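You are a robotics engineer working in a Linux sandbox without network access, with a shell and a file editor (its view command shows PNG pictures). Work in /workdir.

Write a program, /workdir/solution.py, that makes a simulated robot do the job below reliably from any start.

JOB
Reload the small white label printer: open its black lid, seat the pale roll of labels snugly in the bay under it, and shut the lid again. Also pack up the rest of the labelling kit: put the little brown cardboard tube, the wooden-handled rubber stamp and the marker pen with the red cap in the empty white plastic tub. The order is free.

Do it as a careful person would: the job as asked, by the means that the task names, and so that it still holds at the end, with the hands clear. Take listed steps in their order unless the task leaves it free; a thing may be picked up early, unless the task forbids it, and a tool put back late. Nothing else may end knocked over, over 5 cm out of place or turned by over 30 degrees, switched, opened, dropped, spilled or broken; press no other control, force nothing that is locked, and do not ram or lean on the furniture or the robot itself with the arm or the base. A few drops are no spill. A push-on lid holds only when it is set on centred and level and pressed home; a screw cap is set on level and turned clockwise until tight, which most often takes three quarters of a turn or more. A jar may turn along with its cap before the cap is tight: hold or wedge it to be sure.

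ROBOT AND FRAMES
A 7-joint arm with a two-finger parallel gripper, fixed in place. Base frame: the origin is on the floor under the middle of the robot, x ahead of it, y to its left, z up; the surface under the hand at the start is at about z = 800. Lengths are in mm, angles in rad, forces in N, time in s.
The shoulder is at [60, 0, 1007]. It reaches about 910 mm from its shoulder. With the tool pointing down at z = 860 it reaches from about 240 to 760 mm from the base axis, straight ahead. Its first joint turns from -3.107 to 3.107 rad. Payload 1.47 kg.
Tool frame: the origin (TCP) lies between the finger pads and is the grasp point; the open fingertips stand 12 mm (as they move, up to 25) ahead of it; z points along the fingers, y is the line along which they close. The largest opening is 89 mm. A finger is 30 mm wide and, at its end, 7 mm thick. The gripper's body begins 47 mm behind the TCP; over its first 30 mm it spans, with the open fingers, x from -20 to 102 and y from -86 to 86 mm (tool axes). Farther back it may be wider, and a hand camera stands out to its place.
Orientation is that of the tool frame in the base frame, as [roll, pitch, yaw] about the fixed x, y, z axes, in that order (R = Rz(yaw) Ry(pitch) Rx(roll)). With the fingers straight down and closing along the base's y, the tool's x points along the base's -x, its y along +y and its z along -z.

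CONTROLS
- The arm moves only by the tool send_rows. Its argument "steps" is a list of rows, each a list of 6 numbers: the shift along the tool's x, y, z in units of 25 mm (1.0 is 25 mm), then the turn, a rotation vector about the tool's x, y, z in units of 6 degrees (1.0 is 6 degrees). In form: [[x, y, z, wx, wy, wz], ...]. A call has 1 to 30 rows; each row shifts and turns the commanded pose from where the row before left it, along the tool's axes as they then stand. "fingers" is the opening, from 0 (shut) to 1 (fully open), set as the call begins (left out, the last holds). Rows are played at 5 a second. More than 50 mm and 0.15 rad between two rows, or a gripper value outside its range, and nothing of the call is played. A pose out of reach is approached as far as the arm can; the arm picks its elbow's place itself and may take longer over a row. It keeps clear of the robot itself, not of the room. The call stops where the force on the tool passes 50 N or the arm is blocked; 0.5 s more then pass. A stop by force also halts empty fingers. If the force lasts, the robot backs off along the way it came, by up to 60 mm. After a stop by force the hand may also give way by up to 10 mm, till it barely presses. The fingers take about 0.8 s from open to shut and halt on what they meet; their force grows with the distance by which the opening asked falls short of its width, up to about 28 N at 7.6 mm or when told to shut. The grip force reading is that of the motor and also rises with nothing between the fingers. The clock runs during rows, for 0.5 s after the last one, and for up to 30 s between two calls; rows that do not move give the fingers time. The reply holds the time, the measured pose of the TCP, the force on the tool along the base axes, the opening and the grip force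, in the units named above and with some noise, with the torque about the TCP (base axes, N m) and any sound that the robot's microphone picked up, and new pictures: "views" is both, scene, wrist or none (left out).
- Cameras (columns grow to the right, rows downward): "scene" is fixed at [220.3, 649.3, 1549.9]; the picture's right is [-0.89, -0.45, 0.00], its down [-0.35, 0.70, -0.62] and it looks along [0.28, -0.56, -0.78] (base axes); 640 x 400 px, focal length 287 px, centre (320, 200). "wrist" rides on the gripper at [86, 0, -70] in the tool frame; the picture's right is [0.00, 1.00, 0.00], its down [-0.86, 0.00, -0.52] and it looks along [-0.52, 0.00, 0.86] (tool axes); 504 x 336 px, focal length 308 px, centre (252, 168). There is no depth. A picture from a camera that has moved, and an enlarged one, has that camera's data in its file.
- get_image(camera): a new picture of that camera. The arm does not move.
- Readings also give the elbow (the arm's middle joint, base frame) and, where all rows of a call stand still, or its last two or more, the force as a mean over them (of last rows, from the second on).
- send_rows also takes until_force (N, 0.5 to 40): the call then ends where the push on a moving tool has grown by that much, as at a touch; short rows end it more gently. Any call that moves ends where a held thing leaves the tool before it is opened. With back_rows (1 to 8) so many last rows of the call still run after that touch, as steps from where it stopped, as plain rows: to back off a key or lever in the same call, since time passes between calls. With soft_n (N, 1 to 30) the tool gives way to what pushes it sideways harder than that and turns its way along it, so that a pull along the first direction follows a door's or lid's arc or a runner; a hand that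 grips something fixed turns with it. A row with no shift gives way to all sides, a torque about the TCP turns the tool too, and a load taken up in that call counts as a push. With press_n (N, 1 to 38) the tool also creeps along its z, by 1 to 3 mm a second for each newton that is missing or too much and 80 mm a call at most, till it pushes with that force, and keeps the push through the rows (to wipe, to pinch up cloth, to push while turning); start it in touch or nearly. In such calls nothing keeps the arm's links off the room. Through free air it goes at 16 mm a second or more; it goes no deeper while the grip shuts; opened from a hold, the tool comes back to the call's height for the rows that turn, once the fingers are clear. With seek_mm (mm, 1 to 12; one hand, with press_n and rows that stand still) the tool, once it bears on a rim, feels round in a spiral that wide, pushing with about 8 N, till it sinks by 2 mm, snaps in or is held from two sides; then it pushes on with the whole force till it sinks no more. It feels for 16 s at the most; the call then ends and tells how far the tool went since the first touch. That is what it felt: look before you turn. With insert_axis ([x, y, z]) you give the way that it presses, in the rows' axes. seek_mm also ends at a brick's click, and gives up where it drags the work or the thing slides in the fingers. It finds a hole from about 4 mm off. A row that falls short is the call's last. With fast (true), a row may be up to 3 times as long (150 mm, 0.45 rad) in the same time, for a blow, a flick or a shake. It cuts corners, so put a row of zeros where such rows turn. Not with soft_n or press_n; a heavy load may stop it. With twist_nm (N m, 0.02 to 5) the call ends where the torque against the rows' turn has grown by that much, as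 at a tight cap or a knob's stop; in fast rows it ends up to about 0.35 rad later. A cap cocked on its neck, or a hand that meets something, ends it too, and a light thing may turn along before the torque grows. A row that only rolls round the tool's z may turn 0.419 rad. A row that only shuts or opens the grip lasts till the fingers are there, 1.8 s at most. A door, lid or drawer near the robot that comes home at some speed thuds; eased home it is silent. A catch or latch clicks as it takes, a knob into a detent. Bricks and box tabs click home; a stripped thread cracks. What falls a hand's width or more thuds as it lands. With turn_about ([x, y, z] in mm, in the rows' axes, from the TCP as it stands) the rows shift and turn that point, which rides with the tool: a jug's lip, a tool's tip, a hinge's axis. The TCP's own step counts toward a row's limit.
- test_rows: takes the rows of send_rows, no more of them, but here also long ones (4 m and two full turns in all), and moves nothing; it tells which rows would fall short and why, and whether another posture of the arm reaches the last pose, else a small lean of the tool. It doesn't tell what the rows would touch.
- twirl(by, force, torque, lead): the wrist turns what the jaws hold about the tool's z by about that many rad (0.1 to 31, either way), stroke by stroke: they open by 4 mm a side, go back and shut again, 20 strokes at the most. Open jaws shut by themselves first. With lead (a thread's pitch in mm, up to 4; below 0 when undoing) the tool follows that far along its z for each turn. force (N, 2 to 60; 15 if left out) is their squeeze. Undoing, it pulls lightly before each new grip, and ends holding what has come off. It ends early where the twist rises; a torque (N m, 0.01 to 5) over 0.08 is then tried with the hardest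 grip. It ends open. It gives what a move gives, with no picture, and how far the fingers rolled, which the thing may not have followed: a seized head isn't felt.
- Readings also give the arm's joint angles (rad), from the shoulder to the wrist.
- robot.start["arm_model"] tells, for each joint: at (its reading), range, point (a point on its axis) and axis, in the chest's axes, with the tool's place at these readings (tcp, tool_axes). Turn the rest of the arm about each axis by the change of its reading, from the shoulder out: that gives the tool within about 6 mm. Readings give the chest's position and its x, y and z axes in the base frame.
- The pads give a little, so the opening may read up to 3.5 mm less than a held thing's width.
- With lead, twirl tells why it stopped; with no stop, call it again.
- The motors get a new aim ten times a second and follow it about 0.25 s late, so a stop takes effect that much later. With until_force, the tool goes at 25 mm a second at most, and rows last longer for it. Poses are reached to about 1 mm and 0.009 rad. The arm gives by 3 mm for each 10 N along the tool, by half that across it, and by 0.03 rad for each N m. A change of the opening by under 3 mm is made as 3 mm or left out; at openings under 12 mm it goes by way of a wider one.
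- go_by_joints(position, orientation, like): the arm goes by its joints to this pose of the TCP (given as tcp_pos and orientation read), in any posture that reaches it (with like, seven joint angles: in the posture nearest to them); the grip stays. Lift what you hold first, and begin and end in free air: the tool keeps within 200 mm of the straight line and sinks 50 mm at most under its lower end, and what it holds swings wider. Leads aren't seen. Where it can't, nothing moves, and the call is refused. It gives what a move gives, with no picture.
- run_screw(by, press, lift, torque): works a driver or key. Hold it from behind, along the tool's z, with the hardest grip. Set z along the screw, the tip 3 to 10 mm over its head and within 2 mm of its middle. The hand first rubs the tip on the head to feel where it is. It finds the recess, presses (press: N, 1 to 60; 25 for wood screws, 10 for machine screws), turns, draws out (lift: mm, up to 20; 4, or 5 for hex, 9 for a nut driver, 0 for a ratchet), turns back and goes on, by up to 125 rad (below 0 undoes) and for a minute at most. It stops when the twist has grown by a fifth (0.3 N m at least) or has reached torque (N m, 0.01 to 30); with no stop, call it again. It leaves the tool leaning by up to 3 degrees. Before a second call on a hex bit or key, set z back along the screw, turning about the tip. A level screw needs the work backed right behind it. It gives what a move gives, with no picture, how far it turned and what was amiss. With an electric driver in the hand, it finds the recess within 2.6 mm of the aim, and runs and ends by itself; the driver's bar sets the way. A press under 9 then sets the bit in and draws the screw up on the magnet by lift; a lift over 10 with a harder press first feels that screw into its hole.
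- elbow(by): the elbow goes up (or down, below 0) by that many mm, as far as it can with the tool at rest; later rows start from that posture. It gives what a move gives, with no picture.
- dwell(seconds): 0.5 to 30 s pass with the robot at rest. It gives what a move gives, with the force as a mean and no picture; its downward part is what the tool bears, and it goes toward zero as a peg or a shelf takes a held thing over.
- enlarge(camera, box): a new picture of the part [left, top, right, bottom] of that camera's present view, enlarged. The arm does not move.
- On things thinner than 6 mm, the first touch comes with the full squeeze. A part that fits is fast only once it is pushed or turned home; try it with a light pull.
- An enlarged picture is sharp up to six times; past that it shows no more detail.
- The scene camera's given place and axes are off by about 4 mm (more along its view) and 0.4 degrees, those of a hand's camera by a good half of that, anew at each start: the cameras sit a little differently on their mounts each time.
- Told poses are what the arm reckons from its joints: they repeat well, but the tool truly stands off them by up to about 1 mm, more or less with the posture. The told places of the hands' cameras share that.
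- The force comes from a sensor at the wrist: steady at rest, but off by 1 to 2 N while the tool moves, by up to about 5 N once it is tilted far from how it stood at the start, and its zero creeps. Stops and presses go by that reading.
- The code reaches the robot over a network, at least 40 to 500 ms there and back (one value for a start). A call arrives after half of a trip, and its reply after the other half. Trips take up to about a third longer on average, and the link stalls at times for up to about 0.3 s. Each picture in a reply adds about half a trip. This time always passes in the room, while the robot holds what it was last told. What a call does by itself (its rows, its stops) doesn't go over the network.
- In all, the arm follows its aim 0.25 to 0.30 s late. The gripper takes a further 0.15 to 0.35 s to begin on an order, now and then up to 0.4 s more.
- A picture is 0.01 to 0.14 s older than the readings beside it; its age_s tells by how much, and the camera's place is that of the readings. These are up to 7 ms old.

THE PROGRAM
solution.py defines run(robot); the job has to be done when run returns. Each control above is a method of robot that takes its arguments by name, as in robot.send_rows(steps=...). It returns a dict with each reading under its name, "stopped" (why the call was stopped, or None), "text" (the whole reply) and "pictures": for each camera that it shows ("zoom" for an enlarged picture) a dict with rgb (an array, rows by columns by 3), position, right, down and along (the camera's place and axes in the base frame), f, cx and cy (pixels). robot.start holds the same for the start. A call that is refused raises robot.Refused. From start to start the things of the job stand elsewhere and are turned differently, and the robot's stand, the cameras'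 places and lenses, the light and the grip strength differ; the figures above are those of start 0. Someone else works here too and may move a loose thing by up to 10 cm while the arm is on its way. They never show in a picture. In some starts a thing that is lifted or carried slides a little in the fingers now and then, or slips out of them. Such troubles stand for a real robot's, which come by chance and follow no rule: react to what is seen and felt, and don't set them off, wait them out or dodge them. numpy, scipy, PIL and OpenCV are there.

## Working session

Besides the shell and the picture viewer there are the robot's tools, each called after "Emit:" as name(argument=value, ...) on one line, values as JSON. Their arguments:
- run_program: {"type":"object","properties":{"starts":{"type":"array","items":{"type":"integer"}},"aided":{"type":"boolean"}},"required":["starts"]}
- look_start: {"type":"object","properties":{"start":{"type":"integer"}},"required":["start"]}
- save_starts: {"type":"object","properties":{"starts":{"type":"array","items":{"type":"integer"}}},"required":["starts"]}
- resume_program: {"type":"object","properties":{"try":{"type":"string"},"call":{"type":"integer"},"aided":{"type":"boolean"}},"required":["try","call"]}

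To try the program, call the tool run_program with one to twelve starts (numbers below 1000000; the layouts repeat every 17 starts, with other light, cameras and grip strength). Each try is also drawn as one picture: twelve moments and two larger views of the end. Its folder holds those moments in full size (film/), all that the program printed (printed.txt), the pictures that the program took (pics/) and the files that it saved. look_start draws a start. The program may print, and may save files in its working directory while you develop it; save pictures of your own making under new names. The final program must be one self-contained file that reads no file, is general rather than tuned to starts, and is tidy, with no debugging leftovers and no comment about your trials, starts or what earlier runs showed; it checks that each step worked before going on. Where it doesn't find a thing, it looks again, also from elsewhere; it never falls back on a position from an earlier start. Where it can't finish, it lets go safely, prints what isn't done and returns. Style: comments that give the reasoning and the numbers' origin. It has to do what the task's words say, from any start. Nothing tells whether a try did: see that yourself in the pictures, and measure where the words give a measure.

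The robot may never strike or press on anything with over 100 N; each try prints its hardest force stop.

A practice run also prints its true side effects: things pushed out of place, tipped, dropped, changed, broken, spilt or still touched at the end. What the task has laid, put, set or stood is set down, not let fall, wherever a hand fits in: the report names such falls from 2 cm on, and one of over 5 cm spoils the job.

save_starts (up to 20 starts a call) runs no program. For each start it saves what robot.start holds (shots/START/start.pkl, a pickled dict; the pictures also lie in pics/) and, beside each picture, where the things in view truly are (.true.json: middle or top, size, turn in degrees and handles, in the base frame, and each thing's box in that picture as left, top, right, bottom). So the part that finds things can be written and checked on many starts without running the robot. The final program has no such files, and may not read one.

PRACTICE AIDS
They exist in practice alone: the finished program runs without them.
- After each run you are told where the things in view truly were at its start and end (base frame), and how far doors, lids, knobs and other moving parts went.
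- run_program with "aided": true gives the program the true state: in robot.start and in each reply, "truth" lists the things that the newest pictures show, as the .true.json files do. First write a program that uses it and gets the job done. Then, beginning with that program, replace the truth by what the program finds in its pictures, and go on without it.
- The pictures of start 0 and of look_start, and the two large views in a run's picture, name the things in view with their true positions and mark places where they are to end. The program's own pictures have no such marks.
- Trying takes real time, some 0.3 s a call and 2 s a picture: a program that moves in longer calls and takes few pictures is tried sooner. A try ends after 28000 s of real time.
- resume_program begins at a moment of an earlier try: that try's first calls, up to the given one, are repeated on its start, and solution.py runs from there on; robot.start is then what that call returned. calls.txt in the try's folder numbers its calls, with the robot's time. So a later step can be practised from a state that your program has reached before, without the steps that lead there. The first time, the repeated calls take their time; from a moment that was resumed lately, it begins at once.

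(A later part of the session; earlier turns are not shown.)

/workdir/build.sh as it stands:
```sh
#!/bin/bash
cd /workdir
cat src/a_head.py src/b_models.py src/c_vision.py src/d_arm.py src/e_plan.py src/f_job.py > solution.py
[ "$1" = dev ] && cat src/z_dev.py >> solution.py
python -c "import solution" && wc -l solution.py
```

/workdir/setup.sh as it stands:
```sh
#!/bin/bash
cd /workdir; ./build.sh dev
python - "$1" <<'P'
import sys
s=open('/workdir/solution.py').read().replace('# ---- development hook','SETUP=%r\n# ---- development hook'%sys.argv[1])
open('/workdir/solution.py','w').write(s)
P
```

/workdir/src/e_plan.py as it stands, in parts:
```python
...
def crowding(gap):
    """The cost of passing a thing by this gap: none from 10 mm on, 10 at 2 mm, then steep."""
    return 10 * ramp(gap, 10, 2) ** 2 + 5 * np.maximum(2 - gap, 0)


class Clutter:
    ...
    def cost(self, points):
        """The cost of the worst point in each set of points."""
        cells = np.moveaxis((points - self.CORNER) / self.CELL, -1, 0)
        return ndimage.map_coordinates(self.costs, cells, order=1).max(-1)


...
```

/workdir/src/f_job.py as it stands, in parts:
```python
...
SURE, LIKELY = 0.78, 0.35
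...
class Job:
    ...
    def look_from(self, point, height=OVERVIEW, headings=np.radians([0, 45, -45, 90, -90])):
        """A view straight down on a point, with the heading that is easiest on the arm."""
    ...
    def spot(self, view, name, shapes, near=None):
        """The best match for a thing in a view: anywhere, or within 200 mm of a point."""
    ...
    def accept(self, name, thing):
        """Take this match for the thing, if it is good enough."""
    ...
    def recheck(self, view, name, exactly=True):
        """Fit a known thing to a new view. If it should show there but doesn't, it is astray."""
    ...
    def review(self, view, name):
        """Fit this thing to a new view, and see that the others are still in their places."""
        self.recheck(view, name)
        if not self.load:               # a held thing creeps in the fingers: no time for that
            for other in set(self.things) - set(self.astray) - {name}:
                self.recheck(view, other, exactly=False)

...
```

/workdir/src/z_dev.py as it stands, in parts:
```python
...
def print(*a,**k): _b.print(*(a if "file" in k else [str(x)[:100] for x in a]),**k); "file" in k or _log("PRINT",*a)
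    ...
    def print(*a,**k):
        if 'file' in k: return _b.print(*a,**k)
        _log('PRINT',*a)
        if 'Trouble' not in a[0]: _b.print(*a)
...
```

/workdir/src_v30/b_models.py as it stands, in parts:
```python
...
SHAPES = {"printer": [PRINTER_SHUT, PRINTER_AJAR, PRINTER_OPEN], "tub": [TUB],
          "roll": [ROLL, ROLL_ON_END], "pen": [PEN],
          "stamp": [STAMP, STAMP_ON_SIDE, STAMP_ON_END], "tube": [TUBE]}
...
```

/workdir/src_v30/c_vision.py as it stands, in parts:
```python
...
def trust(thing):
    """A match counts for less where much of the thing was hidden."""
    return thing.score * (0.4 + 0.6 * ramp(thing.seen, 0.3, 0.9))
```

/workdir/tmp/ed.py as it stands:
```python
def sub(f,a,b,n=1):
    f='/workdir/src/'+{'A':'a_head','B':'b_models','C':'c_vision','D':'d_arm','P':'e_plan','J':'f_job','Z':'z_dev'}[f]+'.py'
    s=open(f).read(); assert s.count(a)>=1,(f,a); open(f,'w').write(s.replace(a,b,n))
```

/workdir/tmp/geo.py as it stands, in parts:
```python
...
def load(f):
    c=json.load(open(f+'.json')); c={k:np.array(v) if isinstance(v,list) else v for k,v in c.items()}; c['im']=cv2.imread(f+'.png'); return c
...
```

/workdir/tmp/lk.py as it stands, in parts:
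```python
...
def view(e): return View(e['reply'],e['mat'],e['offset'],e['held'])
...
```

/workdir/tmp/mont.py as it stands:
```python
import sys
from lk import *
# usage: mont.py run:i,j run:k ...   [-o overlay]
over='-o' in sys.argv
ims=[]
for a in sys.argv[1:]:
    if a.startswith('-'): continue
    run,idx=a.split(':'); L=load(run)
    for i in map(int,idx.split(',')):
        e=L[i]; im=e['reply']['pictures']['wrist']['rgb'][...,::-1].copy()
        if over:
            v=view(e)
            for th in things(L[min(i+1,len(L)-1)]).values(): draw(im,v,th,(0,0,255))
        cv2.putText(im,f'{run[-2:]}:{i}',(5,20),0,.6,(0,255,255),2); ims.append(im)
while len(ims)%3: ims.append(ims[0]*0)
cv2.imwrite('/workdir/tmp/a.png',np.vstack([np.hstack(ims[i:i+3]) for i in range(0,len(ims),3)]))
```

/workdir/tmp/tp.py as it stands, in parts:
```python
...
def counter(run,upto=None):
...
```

Emit:
run_program(starts=[0,1,2,3,4,5,6,7], aided=true)

```text
start 0: the program ran to its end; ended at 1397 s after 711 calls; force stops 0; side effects: lime was pushed out of place; picture: runs/034_start0/film.png
truly, at the start (base frame, mm): label roll lid middle [436.0, -33.0, 876.0], turned to -0.0 degrees (shut 0.0, open 105.0); label roll middle [321.0, 138.0, 824.0], turned -111.0 degrees; spent roll core middle [541.0, -11.0, 806.0], turned 85.0 degrees; empty white tub middle [691.0, -128.0, 830.0], turned 86.0 degrees; rubber stamp middle [528.0, 367.0, 839.0], turned 121.0 degrees; marker pen middle [422.0, 123.0, 809.0], turned 88.0 degrees; label printer middle [386.0, -29.0, 836.0], turned -94.0 degrees; lime middle [667.0, 182.0, 828.0], turned -146.0 degrees; lime middle [675.0, 234.0, 831.0], turned 97.0 degrees; lime middle [704.0, 200.0, 853.0], turned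 -53.0 degrees; lime middle [708.0, 151.0, 856.0], turned -173.0 degrees; lime middle [675.0, 124.0, 829.0], turned 169.0 degrees; avocado middle [671.0, 353.0, 835.0], turned -11.0 degrees; lime tub middle [700.0, 180.0, 835.0], turned 89.0 degrees; water mister trigger middle [423.0, 609.0, 980.0], turned to -0.0 degrees (shut 0.0, open 20.0)
truly, at the end (base frame, mm): label roll lid middle [436.0, -30.0, 876.0], turned to -0.0 degrees (shut 0.0, open 105.0); spent roll core middle [674.0, -164.0, 810.0], turned -32.0 degrees; empty white tub middle [693.0, -128.0, 830.0], turned 86.0 degrees; rubber stamp middle [696.0, -103.0, 826.0], turned -139.0 degrees; marker pen middle [693.0, -126.0, 813.0], turned 118.0 degrees; label printer middle [387.0, -27.0, 836.0], turned -93.0 degrees; avocado middle [649.0, -239.0, 955.0], turned 87.0 degrees; lime middle [678.0, 124.0, 829.0], turned 163.0 degrees; lime middle [668.0, 181.0, 828.0], turned -143.0 degrees; lime middle [722.0, 152.0, 831.0], turned -172.0 degrees; lime tub middle [704.0, 181.0, 835.0], turned 91.0 degrees; lime middle [709.0, 198.0, 844.0], turned -50.0 degrees; lime middle [675.0, 234.0, 830.0], turned 94.0 degrees; dark cucumber middle [786.0, -86.0, 885.0], turned 146.0 degrees; lime middle [752.0, 117.0, 823.0], turned 162.0 degrees; deep enamel bowl middle [609.0, -322.0, 898.0], turned 86.0 degrees
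truly, parts that move: label roll lid turns from 0 (shut) to 105 (open) degrees: -0 at the start, -0 to 102 on the way, -0 at the end; water mister trigger turns from 0 (shut) to 20 (open) degrees: -0 at the start, -0 to -0 on the way, -0 at the end
Done.

start 1: the program ran to its end; ended at 453 s after 233 calls; force stops 0; side effects: none; picture: runs/034_start1/film.png
truly, at the start (base frame, mm): label roll lid middle [457.0, 78.0, 876.0], turned to -0.0 degrees (shut 0.0, open 105.0); label roll middle [427.0, 195.0, 824.0], turned 135.0 degrees; spent roll core middle [541.0, 311.0, 806.0], turned -110.0 degrees; empty white tub middle [593.0, 44.0, 830.0], turned 101.0 degrees; rubber stamp middle [410.0, 449.0, 839.0], turned 165.0 degrees; marker pen middle [464.0, 557.0, 809.0], turned 11.0 degrees; avocado middle [569.0, -200.0, 953.0], turned 123.0 degrees; avocado middle [600.0, -151.0, 942.0], turned -137.0 degrees; lettuce middle [422.0, -297.0, 920.0], turned 91.0 degrees; avocado middle [641.0, -151.0, 977.0], turned 81.0 degrees; avocado middle [629.0, -214.0, 955.0], turned 102.0 degrees; avocado middle [597.0, -205.0, 905.0], turned -77.0 degrees; avocado middle [651.0, -129.0, 921.0], turned 113.0 degrees; label printer middle [408.0, 77.0, 836.0], turned -89.0 degrees; avocado middle [680.0, -160.0, 958.0], turned 82.0 degrees; avocado middle [687.0, -110.0, 955.0], turned 92.0 degrees
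truly, at the end (base frame, mm): label roll lid middle [457.0, 80.0, 876.0], turned to -0.0 degrees (shut 0.0, open 105.0); spent roll core middle [562.0, 87.0, 810.0], turned -149.0 degrees; empty white tub middle [589.0, 40.0, 830.0], turned 103.0 degrees; rubber stamp middle [550.0, 80.0, 825.0], turned -134.0 degrees; marker pen middle [598.0, 25.0, 814.0], turned -117.0 degrees; label printer middle [408.0, 78.0, 836.0], turned -89.0 degrees; dark cucumber middle [693.0, 167.0, 817.0], turned 155.0 degrees; lime middle [688.0, 252.0, 829.0], turned 175.0 degrees; lime middle [662.0, 313.0, 828.0], turned -140.0 degrees; lime middle [718.0, 283.0, 856.0], turned -167.0 degrees; lime middle [709.0, 331.0, 853.0], turned -47.0 degrees; lime tub middle [707.0, 311.0, 835.0], turned 95.0 degrees; lime middle [676.0, 362.0, 831.0], turned 103.0 degrees; lettuce middle [422.0, -297.0, 920.0], turned 91.0 degrees; dark cucumber middle [821.0, 2.0, 897.0], turned -177.0 degrees; dark cucumber middle [831.0, 65.0, 856.0], turned 72.0 degrees
truly, parts that move: label roll lid turns from 0 (shut) to 105 (open) degrees: -0 at the start, -0 to 101.3 on the way, -0 at the end; water mister trigger turns from 0 (shut) to 20 (open) degrees: -0 at the start, -0 to -0 on the way, -0 at the end
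Done.

start 2: the program ran to its end; ended at 522 s after 258 calls; force stops 0; side effects: none; picture: runs/034_start2/film.png
truly, at the start (base frame, mm): label roll lid middle [475.0, -25.0, 876.0], turned to -0.0 degrees (shut 0.0, open 105.0); label roll middle [591.0, 136.0, 824.0], turned -57.0 degrees; spent roll core middle [768.0, 27.0, 806.0], turned 24.0 degrees; empty white tub middle [725.0, -133.0, 830.0], turned 83.0 degrees; rubber stamp middle [496.0, 180.0, 839.0], turned -5.0 degrees; marker pen middle [519.0, 249.0, 809.0], turned -1.0 degrees; label printer middle [426.0, -20.0, 836.0], turned -97.0 degrees
truly, at the end (base frame, mm): label roll lid middle [476.0, -22.0, 876.0], turned to -0.0 degrees (shut 0.0, open 105.0); spent roll core middle [709.0, -134.0, 810.0], turned -55.0 degrees; empty white tub middle [723.0, -131.0, 830.0], turned 83.0 degrees; rubber stamp middle [691.0, -173.0, 824.0], turned -44.0 degrees; marker pen middle [721.0, -125.0, 813.0], turned 124.0 degrees; label printer middle [427.0, -17.0, 836.0], turned -96.0 degrees; avocado middle [587.0, -271.0, 942.0], turned -144.0 degrees; avocado middle [627.0, -275.0, 977.0], turned 74.0 degrees; avocado middle [549.0, -315.0, 953.0], turned 115.0 degrees; avocado middle [640.0, -255.0, 921.0], turned 106.0 degrees; avocado middle [678.0, -241.0, 955.0], turned 84.0 degrees; avocado middle [664.0, -290.0, 958.0], turned 75.0 degrees; avocado middle [607.0, -336.0, 955.0], turned 95.0 degrees; deep enamel bowl middle [635.0, -322.0, 898.0], turned 83.0 degrees; lettuce middle [391.0, -392.0, 920.0], turned 83.0 degrees; avocado middle [674.0, -344.0, 946.0], turned 68.0 degrees
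truly, parts that move: label roll lid turns from 0 (shut) to 105 (open) degrees: -0 at the start, -0 to 101.3 on the way, -0 at the end; water mister trigger turns from 0 (shut) to 20 (open) degrees: -0 at the start, -0 to -0 on the way, -0 at the end
Done.

start 3: the program ran to its end; ended at 493 s after 262 calls; force stops 0; side effects: none; picture: runs/034_start3/film.png
truly, at the start (base frame, mm): label roll lid middle [471.0, -12.0, 876.0], turned to -0.0 degrees (shut 0.0, open 105.0); label roll middle [591.0, 214.0, 824.0], turned 123.0 degrees; spent roll core middle [483.0, 122.0, 806.0], turned -85.0 degrees; empty white tub middle [634.0, -68.0, 830.0], turned -16.0 degrees; rubber stamp middle [389.0, 329.0, 839.0], turned -112.0 degrees; marker pen middle [580.0, 337.0, 809.0], turned 17.0 degrees; label printer middle [422.0, -7.0, 836.0], turned -96.0 degrees; avocado middle [546.0, -302.0, 953.0], turned 115.0 degrees; avocado middle [583.0, -257.0, 942.0], turned -144.0 degrees; avocado middle [624.0, -262.0, 977.0], turned 74.0 degrees; lettuce middle [388.0, -379.0, 920.0], turned 84.0 degrees; avocado middle [636.0, -242.0, 921.0], turned 106.0 degrees; avocado middle [604.0, -323.0, 955.0], turned 95.0 degrees; avocado middle [574.0, -310.0, 905.0], turned -85.0 degrees; avocado middle [675.0, -227.0, 955.0], turned 85.0 degrees; avocado middle [661.0, -276.0, 958.0], turned 75.0 degrees
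truly, at the end (base frame, mm): label roll lid middle [470.0, -15.0, 876.0], turned to -0.0 degrees (shut 0.0, open 105.0); spent roll core middle [646.0, -118.0, 810.0], turned -168.0 degrees; empty white tub middle [633.0, -89.0, 830.0], turned -10.0 degrees; rubber stamp middle [591.0, -99.0, 843.0], turned -23.0 degrees; marker pen middle [628.0, -78.0, 812.0], turned -14.0 degrees; label printer middle [422.0, -8.0, 836.0], turned -97.0 degrees; avocado middle [583.0, -257.0, 942.0], turned -144.0 degrees; avocado middle [624.0, -262.0, 977.0], turned 74.0 degrees; avocado middle [636.0, -242.0, 921.0], turned 106.0 degrees; avocado middle [675.0, -227.0, 955.0], turned 85.0 degrees; avocado middle [661.0, -276.0, 958.0], turned 75.0 degrees; avocado middle [604.0, -323.0, 955.0], turned 95.0 degrees; deep enamel bowl middle [631.0, -309.0, 898.0], turned 84.0 degrees; lettuce middle [388.0, -379.0, 920.0], turned 84.0 degrees; dark cucumber middle [689.0, -193.0, 817.0], turned 28.0 degrees; avocado middle [671.0, -330.0, 946.0], turned 68.0 degrees
truly, parts that move: label roll lid turns from 0 (shut) to 105 (open) degrees: -0 at the start, -0 to 102 on the way, -0 at the end; water mister trigger turns from 0 (shut) to 20 (open) degrees: -0 at the start, -0 to -0 on the way, -0 at the end
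Done.

start 4: the program ran to its end; ended at 554 s after 288 calls; force stops 0; side effects: none; picture: runs/034_start4/film.png
truly, at the start (base frame, mm): label roll lid middle [525.0, 95.0, 876.0], turned to -0.0 degrees (shut 0.0, open 105.0); label roll middle [485.0, 183.0, 824.0], turned 170.0 degrees; spent roll core middle [622.0, 171.0, 806.0], turned 38.0 degrees; empty white tub middle [787.0, 21.0, 830.0], turned 91.0 degrees; rubber stamp middle [400.0, 191.0, 839.0], turned -178.0 degrees; marker pen middle [434.0, 347.0, 809.0], turned 22.0 degrees; label printer middle [476.0, 95.0, 836.0], turned -89.0 degrees
truly, at the end (base frame, mm): label roll lid middle [525.0, 97.0, 876.0], turned to -0.0 degrees (shut 0.0, open 105.0); spent roll core middle [767.0, 76.0, 810.0], turned 15.0 degrees; empty white tub middle [788.0, 21.0, 830.0], turned 91.0 degrees; rubber stamp middle [779.0, 22.0, 819.0], turned 18.0 degrees; marker pen middle [814.0, 22.0, 814.0], turned 84.0 degrees; label printer middle [476.0, 95.0, 836.0], turned -88.0 degrees; avocado middle [668.0, -133.0, 942.0], turned -137.0 degrees; avocado middle [709.0, -133.0, 977.0], turned 81.0 degrees; avocado middle [637.0, -183.0, 953.0], turned 123.0 degrees; avocado middle [718.0, -111.0, 921.0], turned 113.0 degrees; avocado middle [755.0, -92.0, 955.0], turned 92.0 degrees; avocado middle [747.0, -143.0, 958.0], turned 82.0 degrees; avocado middle [697.0, -196.0, 955.0], turned 102.0 degrees; deep enamel bowl middle [722.0, -179.0, 898.0], turned 91.0 degrees; lettuce middle [489.0, -279.0, 920.0], turned 91.0 degrees; avocado middle [764.0, -195.0, 946.0], turned 75.0 degrees
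truly, parts that move: label roll lid turns from 0 (shut) to 105 (open) degrees: -0 at the start, -0 to 103.2 on the way, -0 at the end
Done.

start 5: the program ran to its end; ended at 656 s after 309 calls; force stops 0; side effects: none; picture: runs/034_start5/film.png
truly, at the start (base frame, mm): label roll lid middle [518.0, 114.0, 876.0], turned to -0.0 degrees (shut 0.0, open 105.0); label roll middle [480.0, 288.0, 824.0], turned 101.0 degrees; label roll bay top [522.0, 114.0, 814.0], turned -84.0 degrees; spent roll core middle [607.0, 205.0, 806.0], turned 53.0 degrees; empty white tub middle [681.0, 86.0, 830.0], turned 1.0 degrees; rubber stamp middle [437.0, 476.0, 839.0], turned -33.0 degrees; marker pen middle [354.0, 539.0, 809.0], turned -66.0 degrees; water mister trigger middle [401.0, 745.0, 980.0], turned to -0.0 degrees (shut 0.0, open 20.0)
truly, at the end (base frame, mm): label roll lid middle [518.0, 115.0, 876.0], turned to -0.0 degrees (shut 0.0, open 105.0); label roll bay top [521.0, 116.0, 814.0], turned -84.0 degrees; spent roll core middle [664.0, 84.0, 810.0], turned -67.0 degrees; empty white tub middle [674.0, 65.0, 830.0], turned 6.0 degrees; rubber stamp middle [636.0, 69.0, 826.0], turned 127.0 degrees; marker pen middle [686.0, 72.0, 829.0], turned 1.0 degrees; label printer middle [469.0, 110.0, 836.0], turned -84.0 degrees; avocado middle [679.0, -102.0, 942.0], turned -132.0 degrees; avocado middle [720.0, -98.0, 977.0], turned 86.0 degrees; avocado middle [728.0, -76.0, 921.0], turned 118.0 degrees; avocado middle [652.0, -154.0, 953.0], turned 127.0 degrees; lime middle [729.0, 307.0, 829.0], turned 179.0 degrees; lime middle [756.0, 339.0, 856.0], turned -164.0 degrees; lime middle [711.0, 364.0, 828.0],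 turned -136.0 degrees; avocado middle [680.0, -156.0, 905.0], turned -73.0 degrees; avocado middle [713.0, -162.0, 955.0], turned 107.0 degrees
truly, parts that move: label roll lid turns from 0 (shut) to 105 (open) degrees: -0 at the start, -0 to 102.6 on the way, -0 at the end; water mister trigger turns from 0 (shut) to 20 (open) degrees: -0 at the start, -0 to -0 on the way, -0 at the end
Done.

start 6: the program ran to its end; ended at 551 s after 269 calls; force stops 0; side effects: none; picture: runs/034_start6/film.png
truly, at the start (base frame, mm): label roll lid middle [458.0, 125.0, 876.0], turned to -0.0 degrees (shut 0.0, open 105.0); label roll middle [330.0, 291.0, 824.0], turned -62.0 degrees; label roll bay top [462.0, 125.0, 814.0], turned -83.0 degrees; spent roll core middle [519.0, 289.0, 806.0], turned -108.0 degrees; empty white tub middle [727.0, 78.0, 830.0], turned 97.0 degrees; rubber stamp middle [271.0, 420.0, 839.0], turned 163.0 degrees; marker pen middle [488.0, 364.0, 809.0], turned 16.0 degrees; avocado middle [598.0, -140.0, 953.0], turned 129.0 degrees; lettuce middle [462.0, -251.0, 920.0], turned 97.0 degrees; avocado middle [624.0, -88.0, 942.0], turned -131.0 degrees; avocado middle [665.0, -83.0, 977.0], turned 87.0 degrees; avocado middle [660.0, -147.0, 955.0], turned 108.0 degrees; avocado middle [627.0, -142.0, 905.0], turned -71.0 degrees; label printer middle [410.0, 119.0, 836.0], turned -83.0 degrees; avocado middle [672.0, -61.0, 921.0], turned 119.0 degrees; avocado middle [704.0, -89.0, 958.0], turned 88.0 degrees
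truly, at the end (base frame, mm): label roll lid middle [458.0, 124.0, 876.0], turned to -0.0 degrees (shut 0.0, open 105.0); spent roll core middle [729.0, 117.0, 810.0], turned -41.0 degrees; empty white tub middle [725.0, 78.0, 830.0], turned 98.0 degrees; rubber stamp middle [730.0, 73.0, 827.0], turned -127.0 degrees; marker pen middle [714.0, 78.0, 813.0], turned 112.0 degrees; label printer middle [409.0, 118.0, 836.0], turned -83.0 degrees; avocado middle [624.0, -88.0, 942.0], turned -131.0 degrees; avocado middle [665.0, -83.0, 977.0], turned 87.0 degrees; avocado middle [672.0, -61.0, 921.0], turned 119.0 degrees; avocado middle [707.0, -38.0, 955.0], turned 98.0 degrees; lime middle [665.0, 323.0, 829.0], turned 180.0 degrees; avocado middle [704.0, -89.0, 958.0], turned 88.0 degrees; lime middle [646.0, 379.0, 828.0], turned -135.0 degrees; lime middle [692.0, 355.0, 856.0], turned -162.0 degrees; avocado middle [660.0, -147.0, 955.0], turned 108.0 degrees; lime middle [680.0, 403.0, 853.0], turned -43.0 degrees
truly, parts that move: label roll lid turns from 0 (shut) to 105 (open) degrees: -0 at the start, -0 to 101.6 on the way, -0 at the end
Done.

start 7: the program ran to its end; ended at 535 s after 262 calls; force stops 0; side effects: none; picture: runs/034_start7/film.png
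truly, at the start (base frame, mm): label roll lid middle [526.0, 75.0, 876.0], turned to -0.0 degrees (shut 0.0, open 105.0); label roll middle [521.0, 269.0, 824.0], turned -162.0 degrees; spent roll core middle [627.0, 370.0, 806.0], turned -127.0 degrees; empty white tub middle [700.0, 83.0, 830.0], turned -90.0 degrees; rubber stamp middle [516.0, 541.0, 839.0], turned -146.0 degrees; marker pen middle [408.0, 364.0, 809.0], turned 164.0 degrees
truly, at the end (base frame, mm): label roll lid middle [527.0, 73.0, 876.0], turned to -0.0 degrees (shut 0.0, open 105.0); spent roll core middle [699.0, 77.0, 810.0], turned -114.0 degrees; empty white tub middle [701.0, 60.0, 830.0], turned -84.0 degrees; rubber stamp middle [707.0, 19.0, 830.0], turned 83.0 degrees; marker pen middle [715.0, 46.0, 814.0], turned -119.0 degrees; label printer middle [478.0, 71.0, 836.0], turned -87.0 degrees; dark cucumber middle [624.0, 32.0, 818.0], turned -88.0 degrees; avocado middle [680.0, -146.0, 942.0], turned -134.0 degrees; avocado middle [720.0, -144.0, 977.0], turned 84.0 degrees; avocado middle [651.0, -197.0, 953.0], turned 125.0 degrees; avocado middle [729.0, -122.0, 921.0], turned 116.0 degrees; avocado middle [765.0, -101.0, 955.0], turned 95.0 degrees; avocado middle [760.0, -152.0, 958.0], turned 85.0 degrees; avocado middle [679.0, -200.0, 905.0], turned -75.0 degrees; avocado middle [712.0, -208.0, 955.0], turned 105.0 degrees; deep enamel bowl middle [736.0, -189.0, 898.0], turned 94.0 degrees
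truly, parts that move: label roll lid turns from 0 (shut) to 105 (open) degrees: -0 at the start, -0 to 101 on the way, -0 at the end; water mister trigger turns from 0 (shut) to 20 (open) degrees: -0 at the start, -0 to -0 on the way, -0 at the end
Done.
```

```bash
cd /workdir; for d in runs/034_*; do echo "== $d: $(grep -h '^DROP\|^PRINT\|^SETDOWN' $d/log.txt | grep -v 'Trouble: drop' | sed 's/PRINT Trouble: //; s/a move ended early: stopped in row [0-9]*: the force.*/touch/; s/\[.*//; s/DROP /D:/; s/SETDOWN /S:/' | cut -c1-36 | uniq -c | sed 's/^ *1 //; s/^ *//' | tr '\n' '|')"; done
```

```text
== runs/034_start0: 2 D:pen |8 the tube is not where it was|2 D:stamp |2 D:roll |a move ended early: stopped in row 5|S:roll |the roll had to be laid elsewhere fi|S:roll |2 D:tube |S:tube |the tube did not touch down where it|2 S:tube |PRINT Done.|
== runs/034_start1: 2 D:pen |2 D:tube |D:stamp |2 D:roll |S:roll |PRINT Done.|
== runs/034_start2: 2 D:pen |D:tube |2 D:stamp |the roll has been moved|S:roll |the roll had to be laid elsewhere fi|2 D:roll |S:roll |PRINT Done.|
== runs/034_start3: 2 D:pen |2 D:tube |2 D:stamp |S:stamp |2 D:roll |S:roll |PRINT Done.|
== runs/034_start4: the pen is not where it was|2 D:pen |2 D:tube |S:tube |2 D:stamp |S:stamp |2 D:roll |S:roll |PRINT Done.|
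== runs/034_start5: 2 D:pen |the pen is nowhere to be seen|D:tube |touch|D:tube |D:stamp |2 D:roll |S:roll |S:pen |PRINT Done.|
== runs/034_start6: 2 D:pen |S:pen |D:tube |2 D:stamp |S:stamp |2 D:roll |S:roll |PRINT Done.|
== runs/034_start7: D:pen |D:tube |2 D:stamp |a move ended early: stopped in row 1|S:stamp |the roll is not where it was|2 D:roll |S:roll |PRINT Done.|
```

```bash
cd /workdir && grep -n "^LOOK\|FIT tube\|ASTRAY\|^DROP\|^PRINT" runs/034_start0/log.txt | sed 's/ mat.*//' | cut -d: -f2- | awk '/^LOOK/{l=$2;next}{print l": "$0}' | cut -c1-105 | sed -n 1,30p; echo; grep -n "^LOOK\|FIT pen\|^DROP pen\|^PRINT.*pen" runs/034_start5/log.txt | sed 's/ mat.*//' | cut -d: -f2- | awk '/^LOOK/{l=$2;next}{print l": "$0}' | cut -c1-105 | sed -n 12,36p
```

```text
19:    FIT tube [0] 0.94 seen 1.00 [544.1 -12.1 800.    1.5] err 3.1 -1.1 0.1
25: DROP pen [597. -44. 971.]
25: PRINT Trouble: drop
27:    FIT tube [0] 0.88 seen 1.00 [623.3 106.  800.    1.6] err 0.3 -1.0 -0.2
27:    FIT tube [0] 0.88 seen 1.00 [623.3 106.  800.    1.6] err 0.3 -1.0 -0.2
28:    FIT tube [0] 0.88 seen 0.92 [622.8 105.5 800.    1.6] err -0.2 -1.5 -0.2
29: DROP pen [ 686. -120.  944.]
29: PRINT Trouble: drop
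31:    ASTRAY tube
33:    FIT tube [0] 0.46 seen 1.00 [823.5 165.1 800.    1.6] err 200.5 58.1 -0.8
35:    FIT tube [0] 0.45 seen 1.00 [866.  506.1 800.    0.7] err 243.0 399.1 -56.6
37:    FIT tube [0] 0.39 seen 1.00 [826.4 158.  800.    1.5] err 203.4 51.0 -7.5
38:    FIT tube [0] 0.90 seen 1.00 [623.4 105.8 800.    1.6] err 0.4 -1.2 -0.6
39:    ASTRAY tube
39: PRINT Trouble: the tube is not where it was
41:    FIT tube [0] 0.44 seen 1.00 [823.9 167.4 800.    1.6] err 200.9 60.4 -1.3
43:    FIT tube [0] 0.46 seen 1.00 [818.5 174.9 800.    1.6] err 195.5 67.9 -2.1
45:    FIT tube [0] 0.40 seen 1.00 [826.5 158.2 800.    1.5] err 203.5 51.2 -8.0
47:    FIT tube [0] 0.24 seen 1.00 [624.2  85.8 800.    1.6] err 1.2 -21.2 0.0
49:    FIT tube [0] 0.24 seen 1.00 [623.7  85.6 800.    1.6] err 0.7 -21.4 -0.2
51:    FIT tube [0] 0.40 seen 1.00 [830.2 141.1 800.    1.4] err 207.2 34.1 -13.1
52:    FIT tube [0] 0.91 seen 1.00 [623.9 106.8 800.    1.6] err 0.9 -0.2 0.0
53:    ASTRAY tube
55:    FIT tube [0] 0.41 seen 1.00 [824.4 155.  800.    1.4] err 201.4 48.0 -12.5
57:    FIT tube [0] 0.32 seen 1.00 [832.  365.3 800.    1.5] err 209.0 258.3 -8.7
59:    FIT tube [0] 0.41 seen 1.00 [825.9 158.5 800.    1.4] err 202.9 51.5 -13.2
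60:    FIT tube [0] 0.90 seen 1.00 [623.1 105.5 800.    1.6] err 0.1 -1.5 -0.3
61:    ASTRAY tube
61: PRINT Trouble: the tube is not where it was
63:    FIT tube [0] 0.45 seen 1.00 [823.5 165.7 800.    1.6] err 200.5 58.7 -1.5

33:    FIT pen [0] 0.87 seen 0.78 [616.6 217.8 800.    0.5] err -3.4 -3.2 -0.5
35:    FIT pen [0] 0.87 seen 0.77 [616.8 217.4 800.    0.6] err -3.2 -3.6 -0.3
37:    FIT pen [0] 0.87 seen 0.77 [616.7 217.6 800.    0.6] err -3.3 -3.4 -0.3
39:    FIT pen [0] 0.86 seen 0.77 [616.7 217.9 800.    0.5] err -3.3 -3.1 -0.8
41:    FIT pen [0] 0.86 seen 0.77 [616.7 217.7 800.    0.6] err -3.3 -3.3 -0.2
43:    FIT pen [0] 0.83 seen 0.77 [616.8 217.4 800.    0.6] err -3.2 -3.6 0.1
44:    FIT pen [0] 0.24 seen 1.00 [884.8 -63.8 800.    0.9] err 264.8 -284.8 21.3
46:    FIT pen [0] 0.85 seen 0.77 [616.5 217.7 800.    0.6] err -3.5 -3.3 -0.4
48:    FIT pen [0] 0.85 seen 0.78 [617.  217.5 800.    0.5] err -3.0 -3.5 -0.6
49:    FIT pen [0] 0.09 seen 0.30 [597.1 175.4 800.    2.9] err -22.9 -45.6 131.9
51:    FIT pen [0] 0.86 seen 0.77 [616.9 217.2 800.    0.6] err -3.1 -3.8 -0.1
53:    FIT pen [0] 0.27 seen 1.00 [925.2 -10.7 800.    1.4] err 305.2 -231.7 49.3
55:    FIT pen [0] 0.86 seen 0.77 [617.  217.1 800.    0.6] err -3.0 -3.9 -0.2
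55: PRINT Trouble: the pen is nowhere to be seen
100:    FIT pen [0] 0.91 seen 1.00 [617.4 217.2 800.    0.6] err -2.6 -3.8 -0.0
101:    FIT pen [0] 0.87 seen 1.00 [618.6 219.  800.    0.5] err -1.4 -2.0 -0.7
102:    FIT pen [0] 0.93 seen 1.00 [618.3 218.5 800.    0.6] err -1.7 -2.5 0.1
103:    FIT pen [0] 0.92 seen 0.84 [618.4 218.4 800.    0.6] err -1.6 -2.6 0.3
```

```bash
cd /workdir && ./build.sh && cd tmp && python mont.py 034_start0:27,31,39 034_start5:30,35,101 && python -c "
import cv2
cv2.imwrite('a.png',cv2.resize(cv2.imread('a.png'),None,fx=.85,fy=.85,interpolation=cv2.INTER_AREA))"; cd ..; grep -n "^LOOK\|ASTRAY\|FIT\|^DROP" runs/034_start5/log.txt | sed 's/ mat.*//' | cut -d: -f2- | awk '/^LOOK/{l=$2;next} l>=25 && l<=31{print l": "$0}' | cut -c1-100 | grep -v "printer\|tub "; python - <<'E'
import pickle,numpy as np
L=pickle.load(open('/workdir/runs/034_start0/looks.pkl','rb'));p=None
for i,e in enumerate(L):
    c=[np.round(e['truth'][n]['centre']).tolist() for n in('lime tub','spent roll core') if n in e['truth']]
    if c!=p: print(i,c,e['reply']['time_s'])
    p=c
E
```

```text
1535 solution.py
25:    FIT pen [0] 0.90 seen 1.00 [354.4 536.2 800.    5.1] err 0.4 -2.8 -0.6
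25: DROP pen [548. 276. 940.]
26:    FIT pen [0] 0.92 seen 1.00 [577.9 245.8 800.    3.5] err 1.9 -2.2 -0.1
27:    FIT pen [0] 0.89 seen 1.00 [577.8 247.  800.    3.5] err 1.8 -1.0 -0.7
27:    FIT tube [0] 0.94 seen 1.00 [605.9 203.9 800.    0.9] err -1.1 -1.1 -0.4
27:    FIT roll [0] 0.97 seen 1.00 [479.7 286.9 800.    1.8] err -0.3 -1.1 1.0
28:    FIT pen [0] 0.94 seen 1.00 [575.3 245.1 800.    3.5] err -0.7 -2.9 -0.8
28:    FIT tube [0] 0.95 seen 1.00 [605.4 203.6 800.    0.9] err -1.6 -1.4 -0.2
29:    FIT pen [0] 0.88 seen 1.00 [575.  245.9 800.    3.5] err -1.0 -2.1 0.2
29:    FIT tube [0] 0.96 seen 1.00 [605.4 203.9 800.    0.9] err -1.6 -1.1 -0.2
29: DROP pen [622. 174. 933.]
31:    FIT pen [0] 0.86 seen 0.77 [616.6 217.5 800.    0.5] err -3.4 -3.5 -0.7
0 [[700.0, 180.0, 835.0], [541.0, -11.0, 806.0]] 8.4
26 [[700.0, 180.0, 835.0], [623.0, 107.0, 806.0]] 123.4
209 [[700.0, 180.0, 835.0], [621.0, 107.0, 806.0]] 827.8
271 [[701.0, 181.0, 835.0], [621.0, 107.0, 806.0]] 1255.6
272 [[704.0, 181.0, 835.0], [635.0, 52.0, 806.0]] 1273.0
276 [[704.0, 181.0, 835.0], [639.0, -18.0, 806.0]] 1305.0
280 [[704.0, 181.0, 835.0], [679.0, -115.0, 920.0]] 1328.7
281 [[704.0, 181.0, 835.0], [676.0, -117.0, 875.0]] 1330.7
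282 [[704.0, 181.0, 835.0], [540.0, 80.0, 806.0]] 1348.6
286 [[704.0, 181.0, 835.0], [672.0, -168.0, 922.0]] 1379.1
287 [[704.0, 181.0, 835.0], [673.0, -168.0, 877.0]] 1381.1
288 [[704.0, 181.0, 835.0], [674.0, -164.0, 810.0]] 1392.7
```

View /workdir/tmp/a.png

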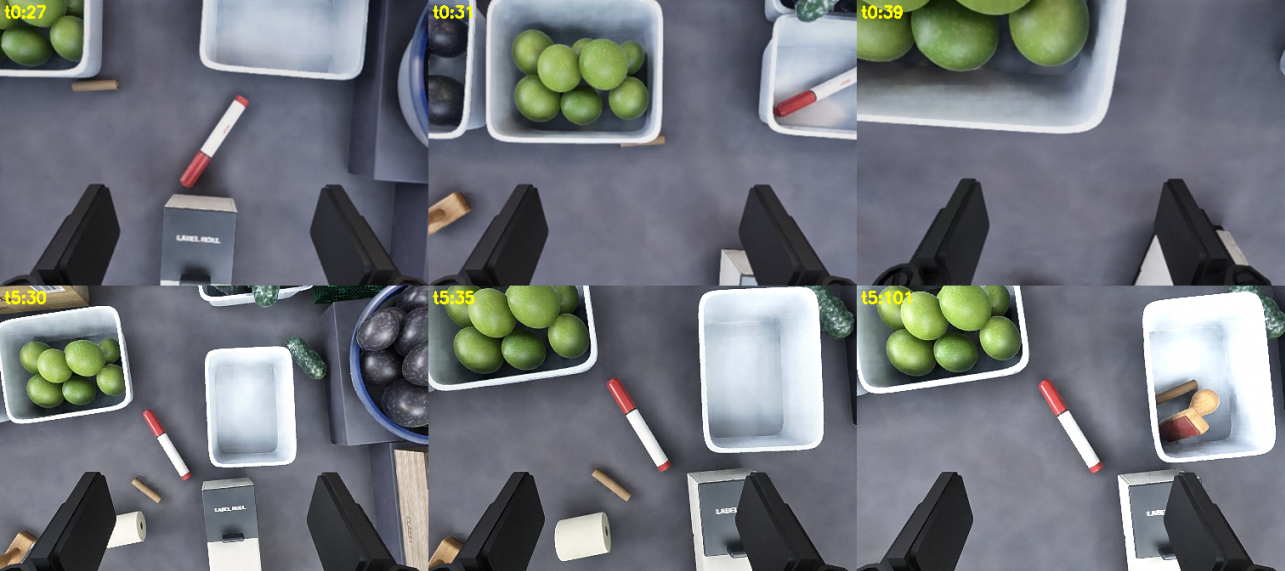

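```bash
cd /workdir/tmp && python - <<'E'
from ed import sub
sub('P','''        return ndimage.map_coordinates(self.costs, cells, order=1).max(-1)
''','''        return ndimage.map_coordinates(self.costs, cells, order=1).max(-1)

    def hides(self, point, view):
        """Whether the line of sight to a point passes through clutter."""
        return self.cost(np.linspace(point, view.position, 60)) > BERTH * crowding(-self.CELL[0])
''')
sub('P','''            # Piled fruit topples at a touch, unlike the job's things: it gets a wider berth.
            self.costs[..., level] = 4 * crowding(''','''            self.costs[..., level] = BERTH * crowding(''')
sub('P','''LEANS = ''','''BERTH = 4.0                             # piled fruit topples at a touch, so crowding it costs more
LEANS = ''')
sub('J','''        if new.score < LIKELY:
            self.astray[name] = old.pose[:3]
''','''            if name != "tub" and not inside and self.counter.clutter.hides(old.pose[:3], view):
                return
        if new.score < LIKELY:
            self.astray[name] = old.pose[:3]
''')
sub('J','''        """Fit this thing to a new view, and see that the others are still in their places."""
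        self.recheck(view, name)
''','''        """Fit this thing to a new view, and see that the others are still in their places."""
        if name not in self.astray:
            self.recheck(view, name)
''')
sub('J','''            thing = self.spot(self.look_from(place), name, SHAPES[name])
''','''            view = self.look_from(place)
            self.review(view, name)     # it may have knocked another thing away, and lie there
            thing = self.spot(view, name, SHAPES[name])
''')
E
cd .. && sed -n '/def recheck/,/def survey/p' src/f_job.py; ./build.sh dev; cat runs/032_start130/pics/159_wrist.json | tr -d ' \n' | cut -c1-400; echo; sed -n 118,135p runs/032_start130/calls.txt | tr '\n' '|'
```

```text
    def recheck(self, view, name, exactly=True):
        """Fit a known thing to a new view. If it should show there but doesn't, it is astray."""
        old = self.things[name]
        inside = self.counter.in_tub(old.pose[:3])
        clear = view.without(self.counter.others(name, "tub" if inside else name))
        unmoved = rated(clear, old, 4)
        if unmoved.seen < (0.25 if exactly else 0.6):
            return
        new = refine(clear, old, 3)
        if new.score < 0.7:             # shaded, or moved? Does another place match better?
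            shapes = [old.shape] if name == "printer" else SHAPES[name]
            rivals = [refine(clear, old, 30), self.spot(view, name, shapes, old.pose)]
            rival = max(filter(None, rivals), key=trust)
            if trust(rival) > trust(new) + 0.15:
                if not self.accept(name, rival):
                    self.astray[name] = old.pose[:3]
                return
            if name != "tub" and not inside and self.counter.clutter.hides(old.pose[:3], view):
                return
        if new.score < LIKELY:
            self.astray[name] = old.pose[:3]
        elif new.seen > 0.8 or exactly and unmoved.score < 0.6 * new.score:
            self.things[name] = new     # else the last full view is the more exact one

    def review(self, view, name):
        """Fit this thing to a new view, and see that the others are still in their places."""
        if name not in self.astray:
            self.recheck(view, name)
        if not self.load:               # a held thing creeps in the fingers: no time for that
            for other in set(self.things) - set(self.astray) - {name}:
                self.recheck(view, other, exactly=False)

    def survey(self):
1661 solution.py
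{"position":[715.1,185.1,1151.1],"right":[0.0008,-1.0,-0.0019],"down":[-1.0,-0.0008,0.0028],"along":[-0.0027,0.0019,-1.0],"f":308.3,"cx":252.0,"cy":168.0,"age_s":0.014}

118 217.4 s send_rows|119 219.6 s send_rows|120 220.5 s send_rows|121 222.7 s send_rows|122 223.7 s elbow|123 225.1 s send_rows|124 225.9 s send_rows|125 228.8 s send_rows|126 229.6 s send_rows|127 232.4 s send_rows|128 233.2 s send_rows|129 235.0 s send_rows|130 235.8 s send_rows|131 240.2 s send_rows|132 241.0 s send_rows|133 242.3 s send_rows|134 243.1 s send_rows|135 245.4 s send_rows|
```

```bash
cd /workdir/tmp && python - <<'E'
from ed import sub
sub('J','''        if new.score < 0.7:             # shaded, or moved? Does another place match better?
''','''        if new.score < 0.7:             # shaded, hidden or moved? Does another place match better?
''')
sub('J','''            if trust(rival) > trust(new) + 0.15:
                if not self.accept(name, rival):
                    self.astray[name] = old.pose[:3]
                return
            if name != "tub" and not inside and self.counter.clutter.hides(old.pose[:3], view):
                return
        if new.score < LIKELY:
            self.astray[name] = old.pose[:3]
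        elif new.seen''','''            better = trust(rival) > trust(new) + 0.15
            if better and self.accept(name, rival) or self.counter.clutter.hides(old, view):
                return
            if better or new.score < LIKELY:
                self.astray[name] = old.pose[:3]
                return
        if new.seen''')
sub('P','''    def hides(self, point, view):
        """Whether the line of sight to a point passes through clutter."""
        return self.cost(np.linspace(point, view.position, 60)) > BERTH * crowding(-self.CELL[0])
''','''    def hides(self, thing, view):
        """Whether the line of sight to a thing passes through clutter."""
        line = np.linspace(thing.pose[:3], view.position, 60)
        return self.cost(line) > BERTH * crowding(-self.CELL[0])
''')
E
cd .. && ./build.sh dev
```

```text
1660 solution.py
```

Emit:
resume_program(try="032_start130", call=126, aided=true)

```text
start 130: the program ran to its end; ended at 499 s after 145 calls; force stops 0; side effects: none; picture: runs/035_start130/film.png
truly, at the start (base frame, mm): label roll lid middle [506.0, 82.0, 876.0], turned to -0.0 degrees (shut 0.0, open 105.0); label roll middle [497.0, 173.0, 824.0], turned -14.0 degrees; spent roll core middle [527.0, 285.0, 806.0], turned 102.0 degrees; empty white tub middle [673.0, 63.0, 830.0], turned -117.0 degrees; rubber stamp middle [367.0, 479.0, 839.0], turned 120.0 degrees; marker pen middle [496.0, 546.0, 809.0], turned 89.0 degrees; water mister trigger middle [437.0, 720.0, 980.0], turned to -0.0 degrees (shut 0.0, open 20.0)
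truly, at the end (base frame, mm): label roll lid middle [505.0, 84.0, 876.0], turned to -0.0 degrees (shut 0.0, open 105.0); spent roll core middle [695.0, 118.0, 810.0], turned -1.0 degrees; empty white tub middle [681.0, 60.0, 830.0], turned -123.0 degrees; rubber stamp middle [661.0, 72.0, 826.0], turned 57.0 degrees; marker pen middle [694.0, 52.0, 812.0], turned 44.0 degrees; label printer middle [456.0, 82.0, 836.0], turned -88.0 degrees; dark cucumber middle [575.0, 70.0, 818.0], turned -107.0 degrees; avocado middle [651.0, -145.0, 942.0], turned -136.0 degrees; avocado middle [692.0, -145.0, 977.0], turned 81.0 degrees; avocado middle [701.0, -123.0, 921.0], turned 114.0 degrees; avocado middle [737.0, -104.0, 955.0], turned 92.0 degrees; avocado middle [620.0, -195.0, 953.0], turned 123.0 degrees; lime middle [731.0, 259.0, 829.0], turned 174.0 degrees; avocado middle [730.0, -154.0, 958.0], turned 83.0 degrees; lime middle [718.0, 317.0, 828.0], turned -140.0 degrees; lime middle [761.0, 289.0, 856.0], turned -168.0 degrees
truly, parts that move: label roll lid turns from 0 (shut) to 105 (open) degrees: -0 at the start, -0 to 104.2 on the way, -0 at the end; water mister trigger turns from 0 (shut) to 20 (open) degrees: -0 at the start, -0 to -0 on the way, -0 at the end
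Trouble: the stamp has been moved
Done.
```

```bash
cd /workdir && grep "FIT stamp\|PRINT\|SETDOWN\|in hand" runs/035_start130/log.txt | cut -c1-100 | head -14; grep -B7 "SETDOWN stamp" runs/035_start130/log.txt | grep -o "w[0-9.]* g[0-9.]*" | tr '\n' ' '; ./setup.sh DROPS
```

```text
   FIT stamp [0] 0.63 seen 0.81 [708.5 184.7 800.    2.9] err -11.5 -1.3 -1.4
   FIT stamp [2] 0.91 seen 1.00 [714.1 185.  800.    6.1] err -5.9 -1.0 0.2
   FIT stamp [2] 0.90 seen 1.00 [714.2 185.5 800.    6. ] err -5.8 -0.5 -0.5
   FIT stamp [2] 0.77 seen 1.00 [713.9 183.3 800.    6.2] err -6.1 -2.7 8.3
   FIT stamp [2] 0.70 seen 0.93 [714.5 179.9 800.    6.3] err -5.5 -6.1 12.9
PRINT Trouble: the stamp has been moved
   FIT stamp [2] 0.90 seen 1.00 [714.1 185.3 800.    6.1] err -5.9 -0.7 -0.3
   FIT stamp [2] 0.90 seen 0.91 [715.2 187.  800.    6.1] err -4.8 1.0 -0.3
   FIT stamp [2] 0.90 seen 0.86 [715.5 187.4 800.    6. ] err -4.5 1.4 -0.6
LOOK 30 mat [ 4.9  -0.05 -0.1 ] in hand [  2.1 -29.9  41.5]
LOOK 31 mat [ 4.87 -0.05 -0.1 ] in hand [  1.8 -30.1  41.7]
SETDOWN stamp [644.5  49.8 874. ]
   FIT stamp [2] 0.93 seen 0.96 [656.5  68.2 804.    1. ] err -4.5 -3.8 0.0
LOOK 40 mat [ 4.87 -0.05 -0.1 ] in hand [ 4.8 -0.2 34.4]
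w17.1 g19.2 w17.1 g19.4 w17.1 g18.8 w17.1 g18.7 w17.1 g19.5 1660 solution.py
```

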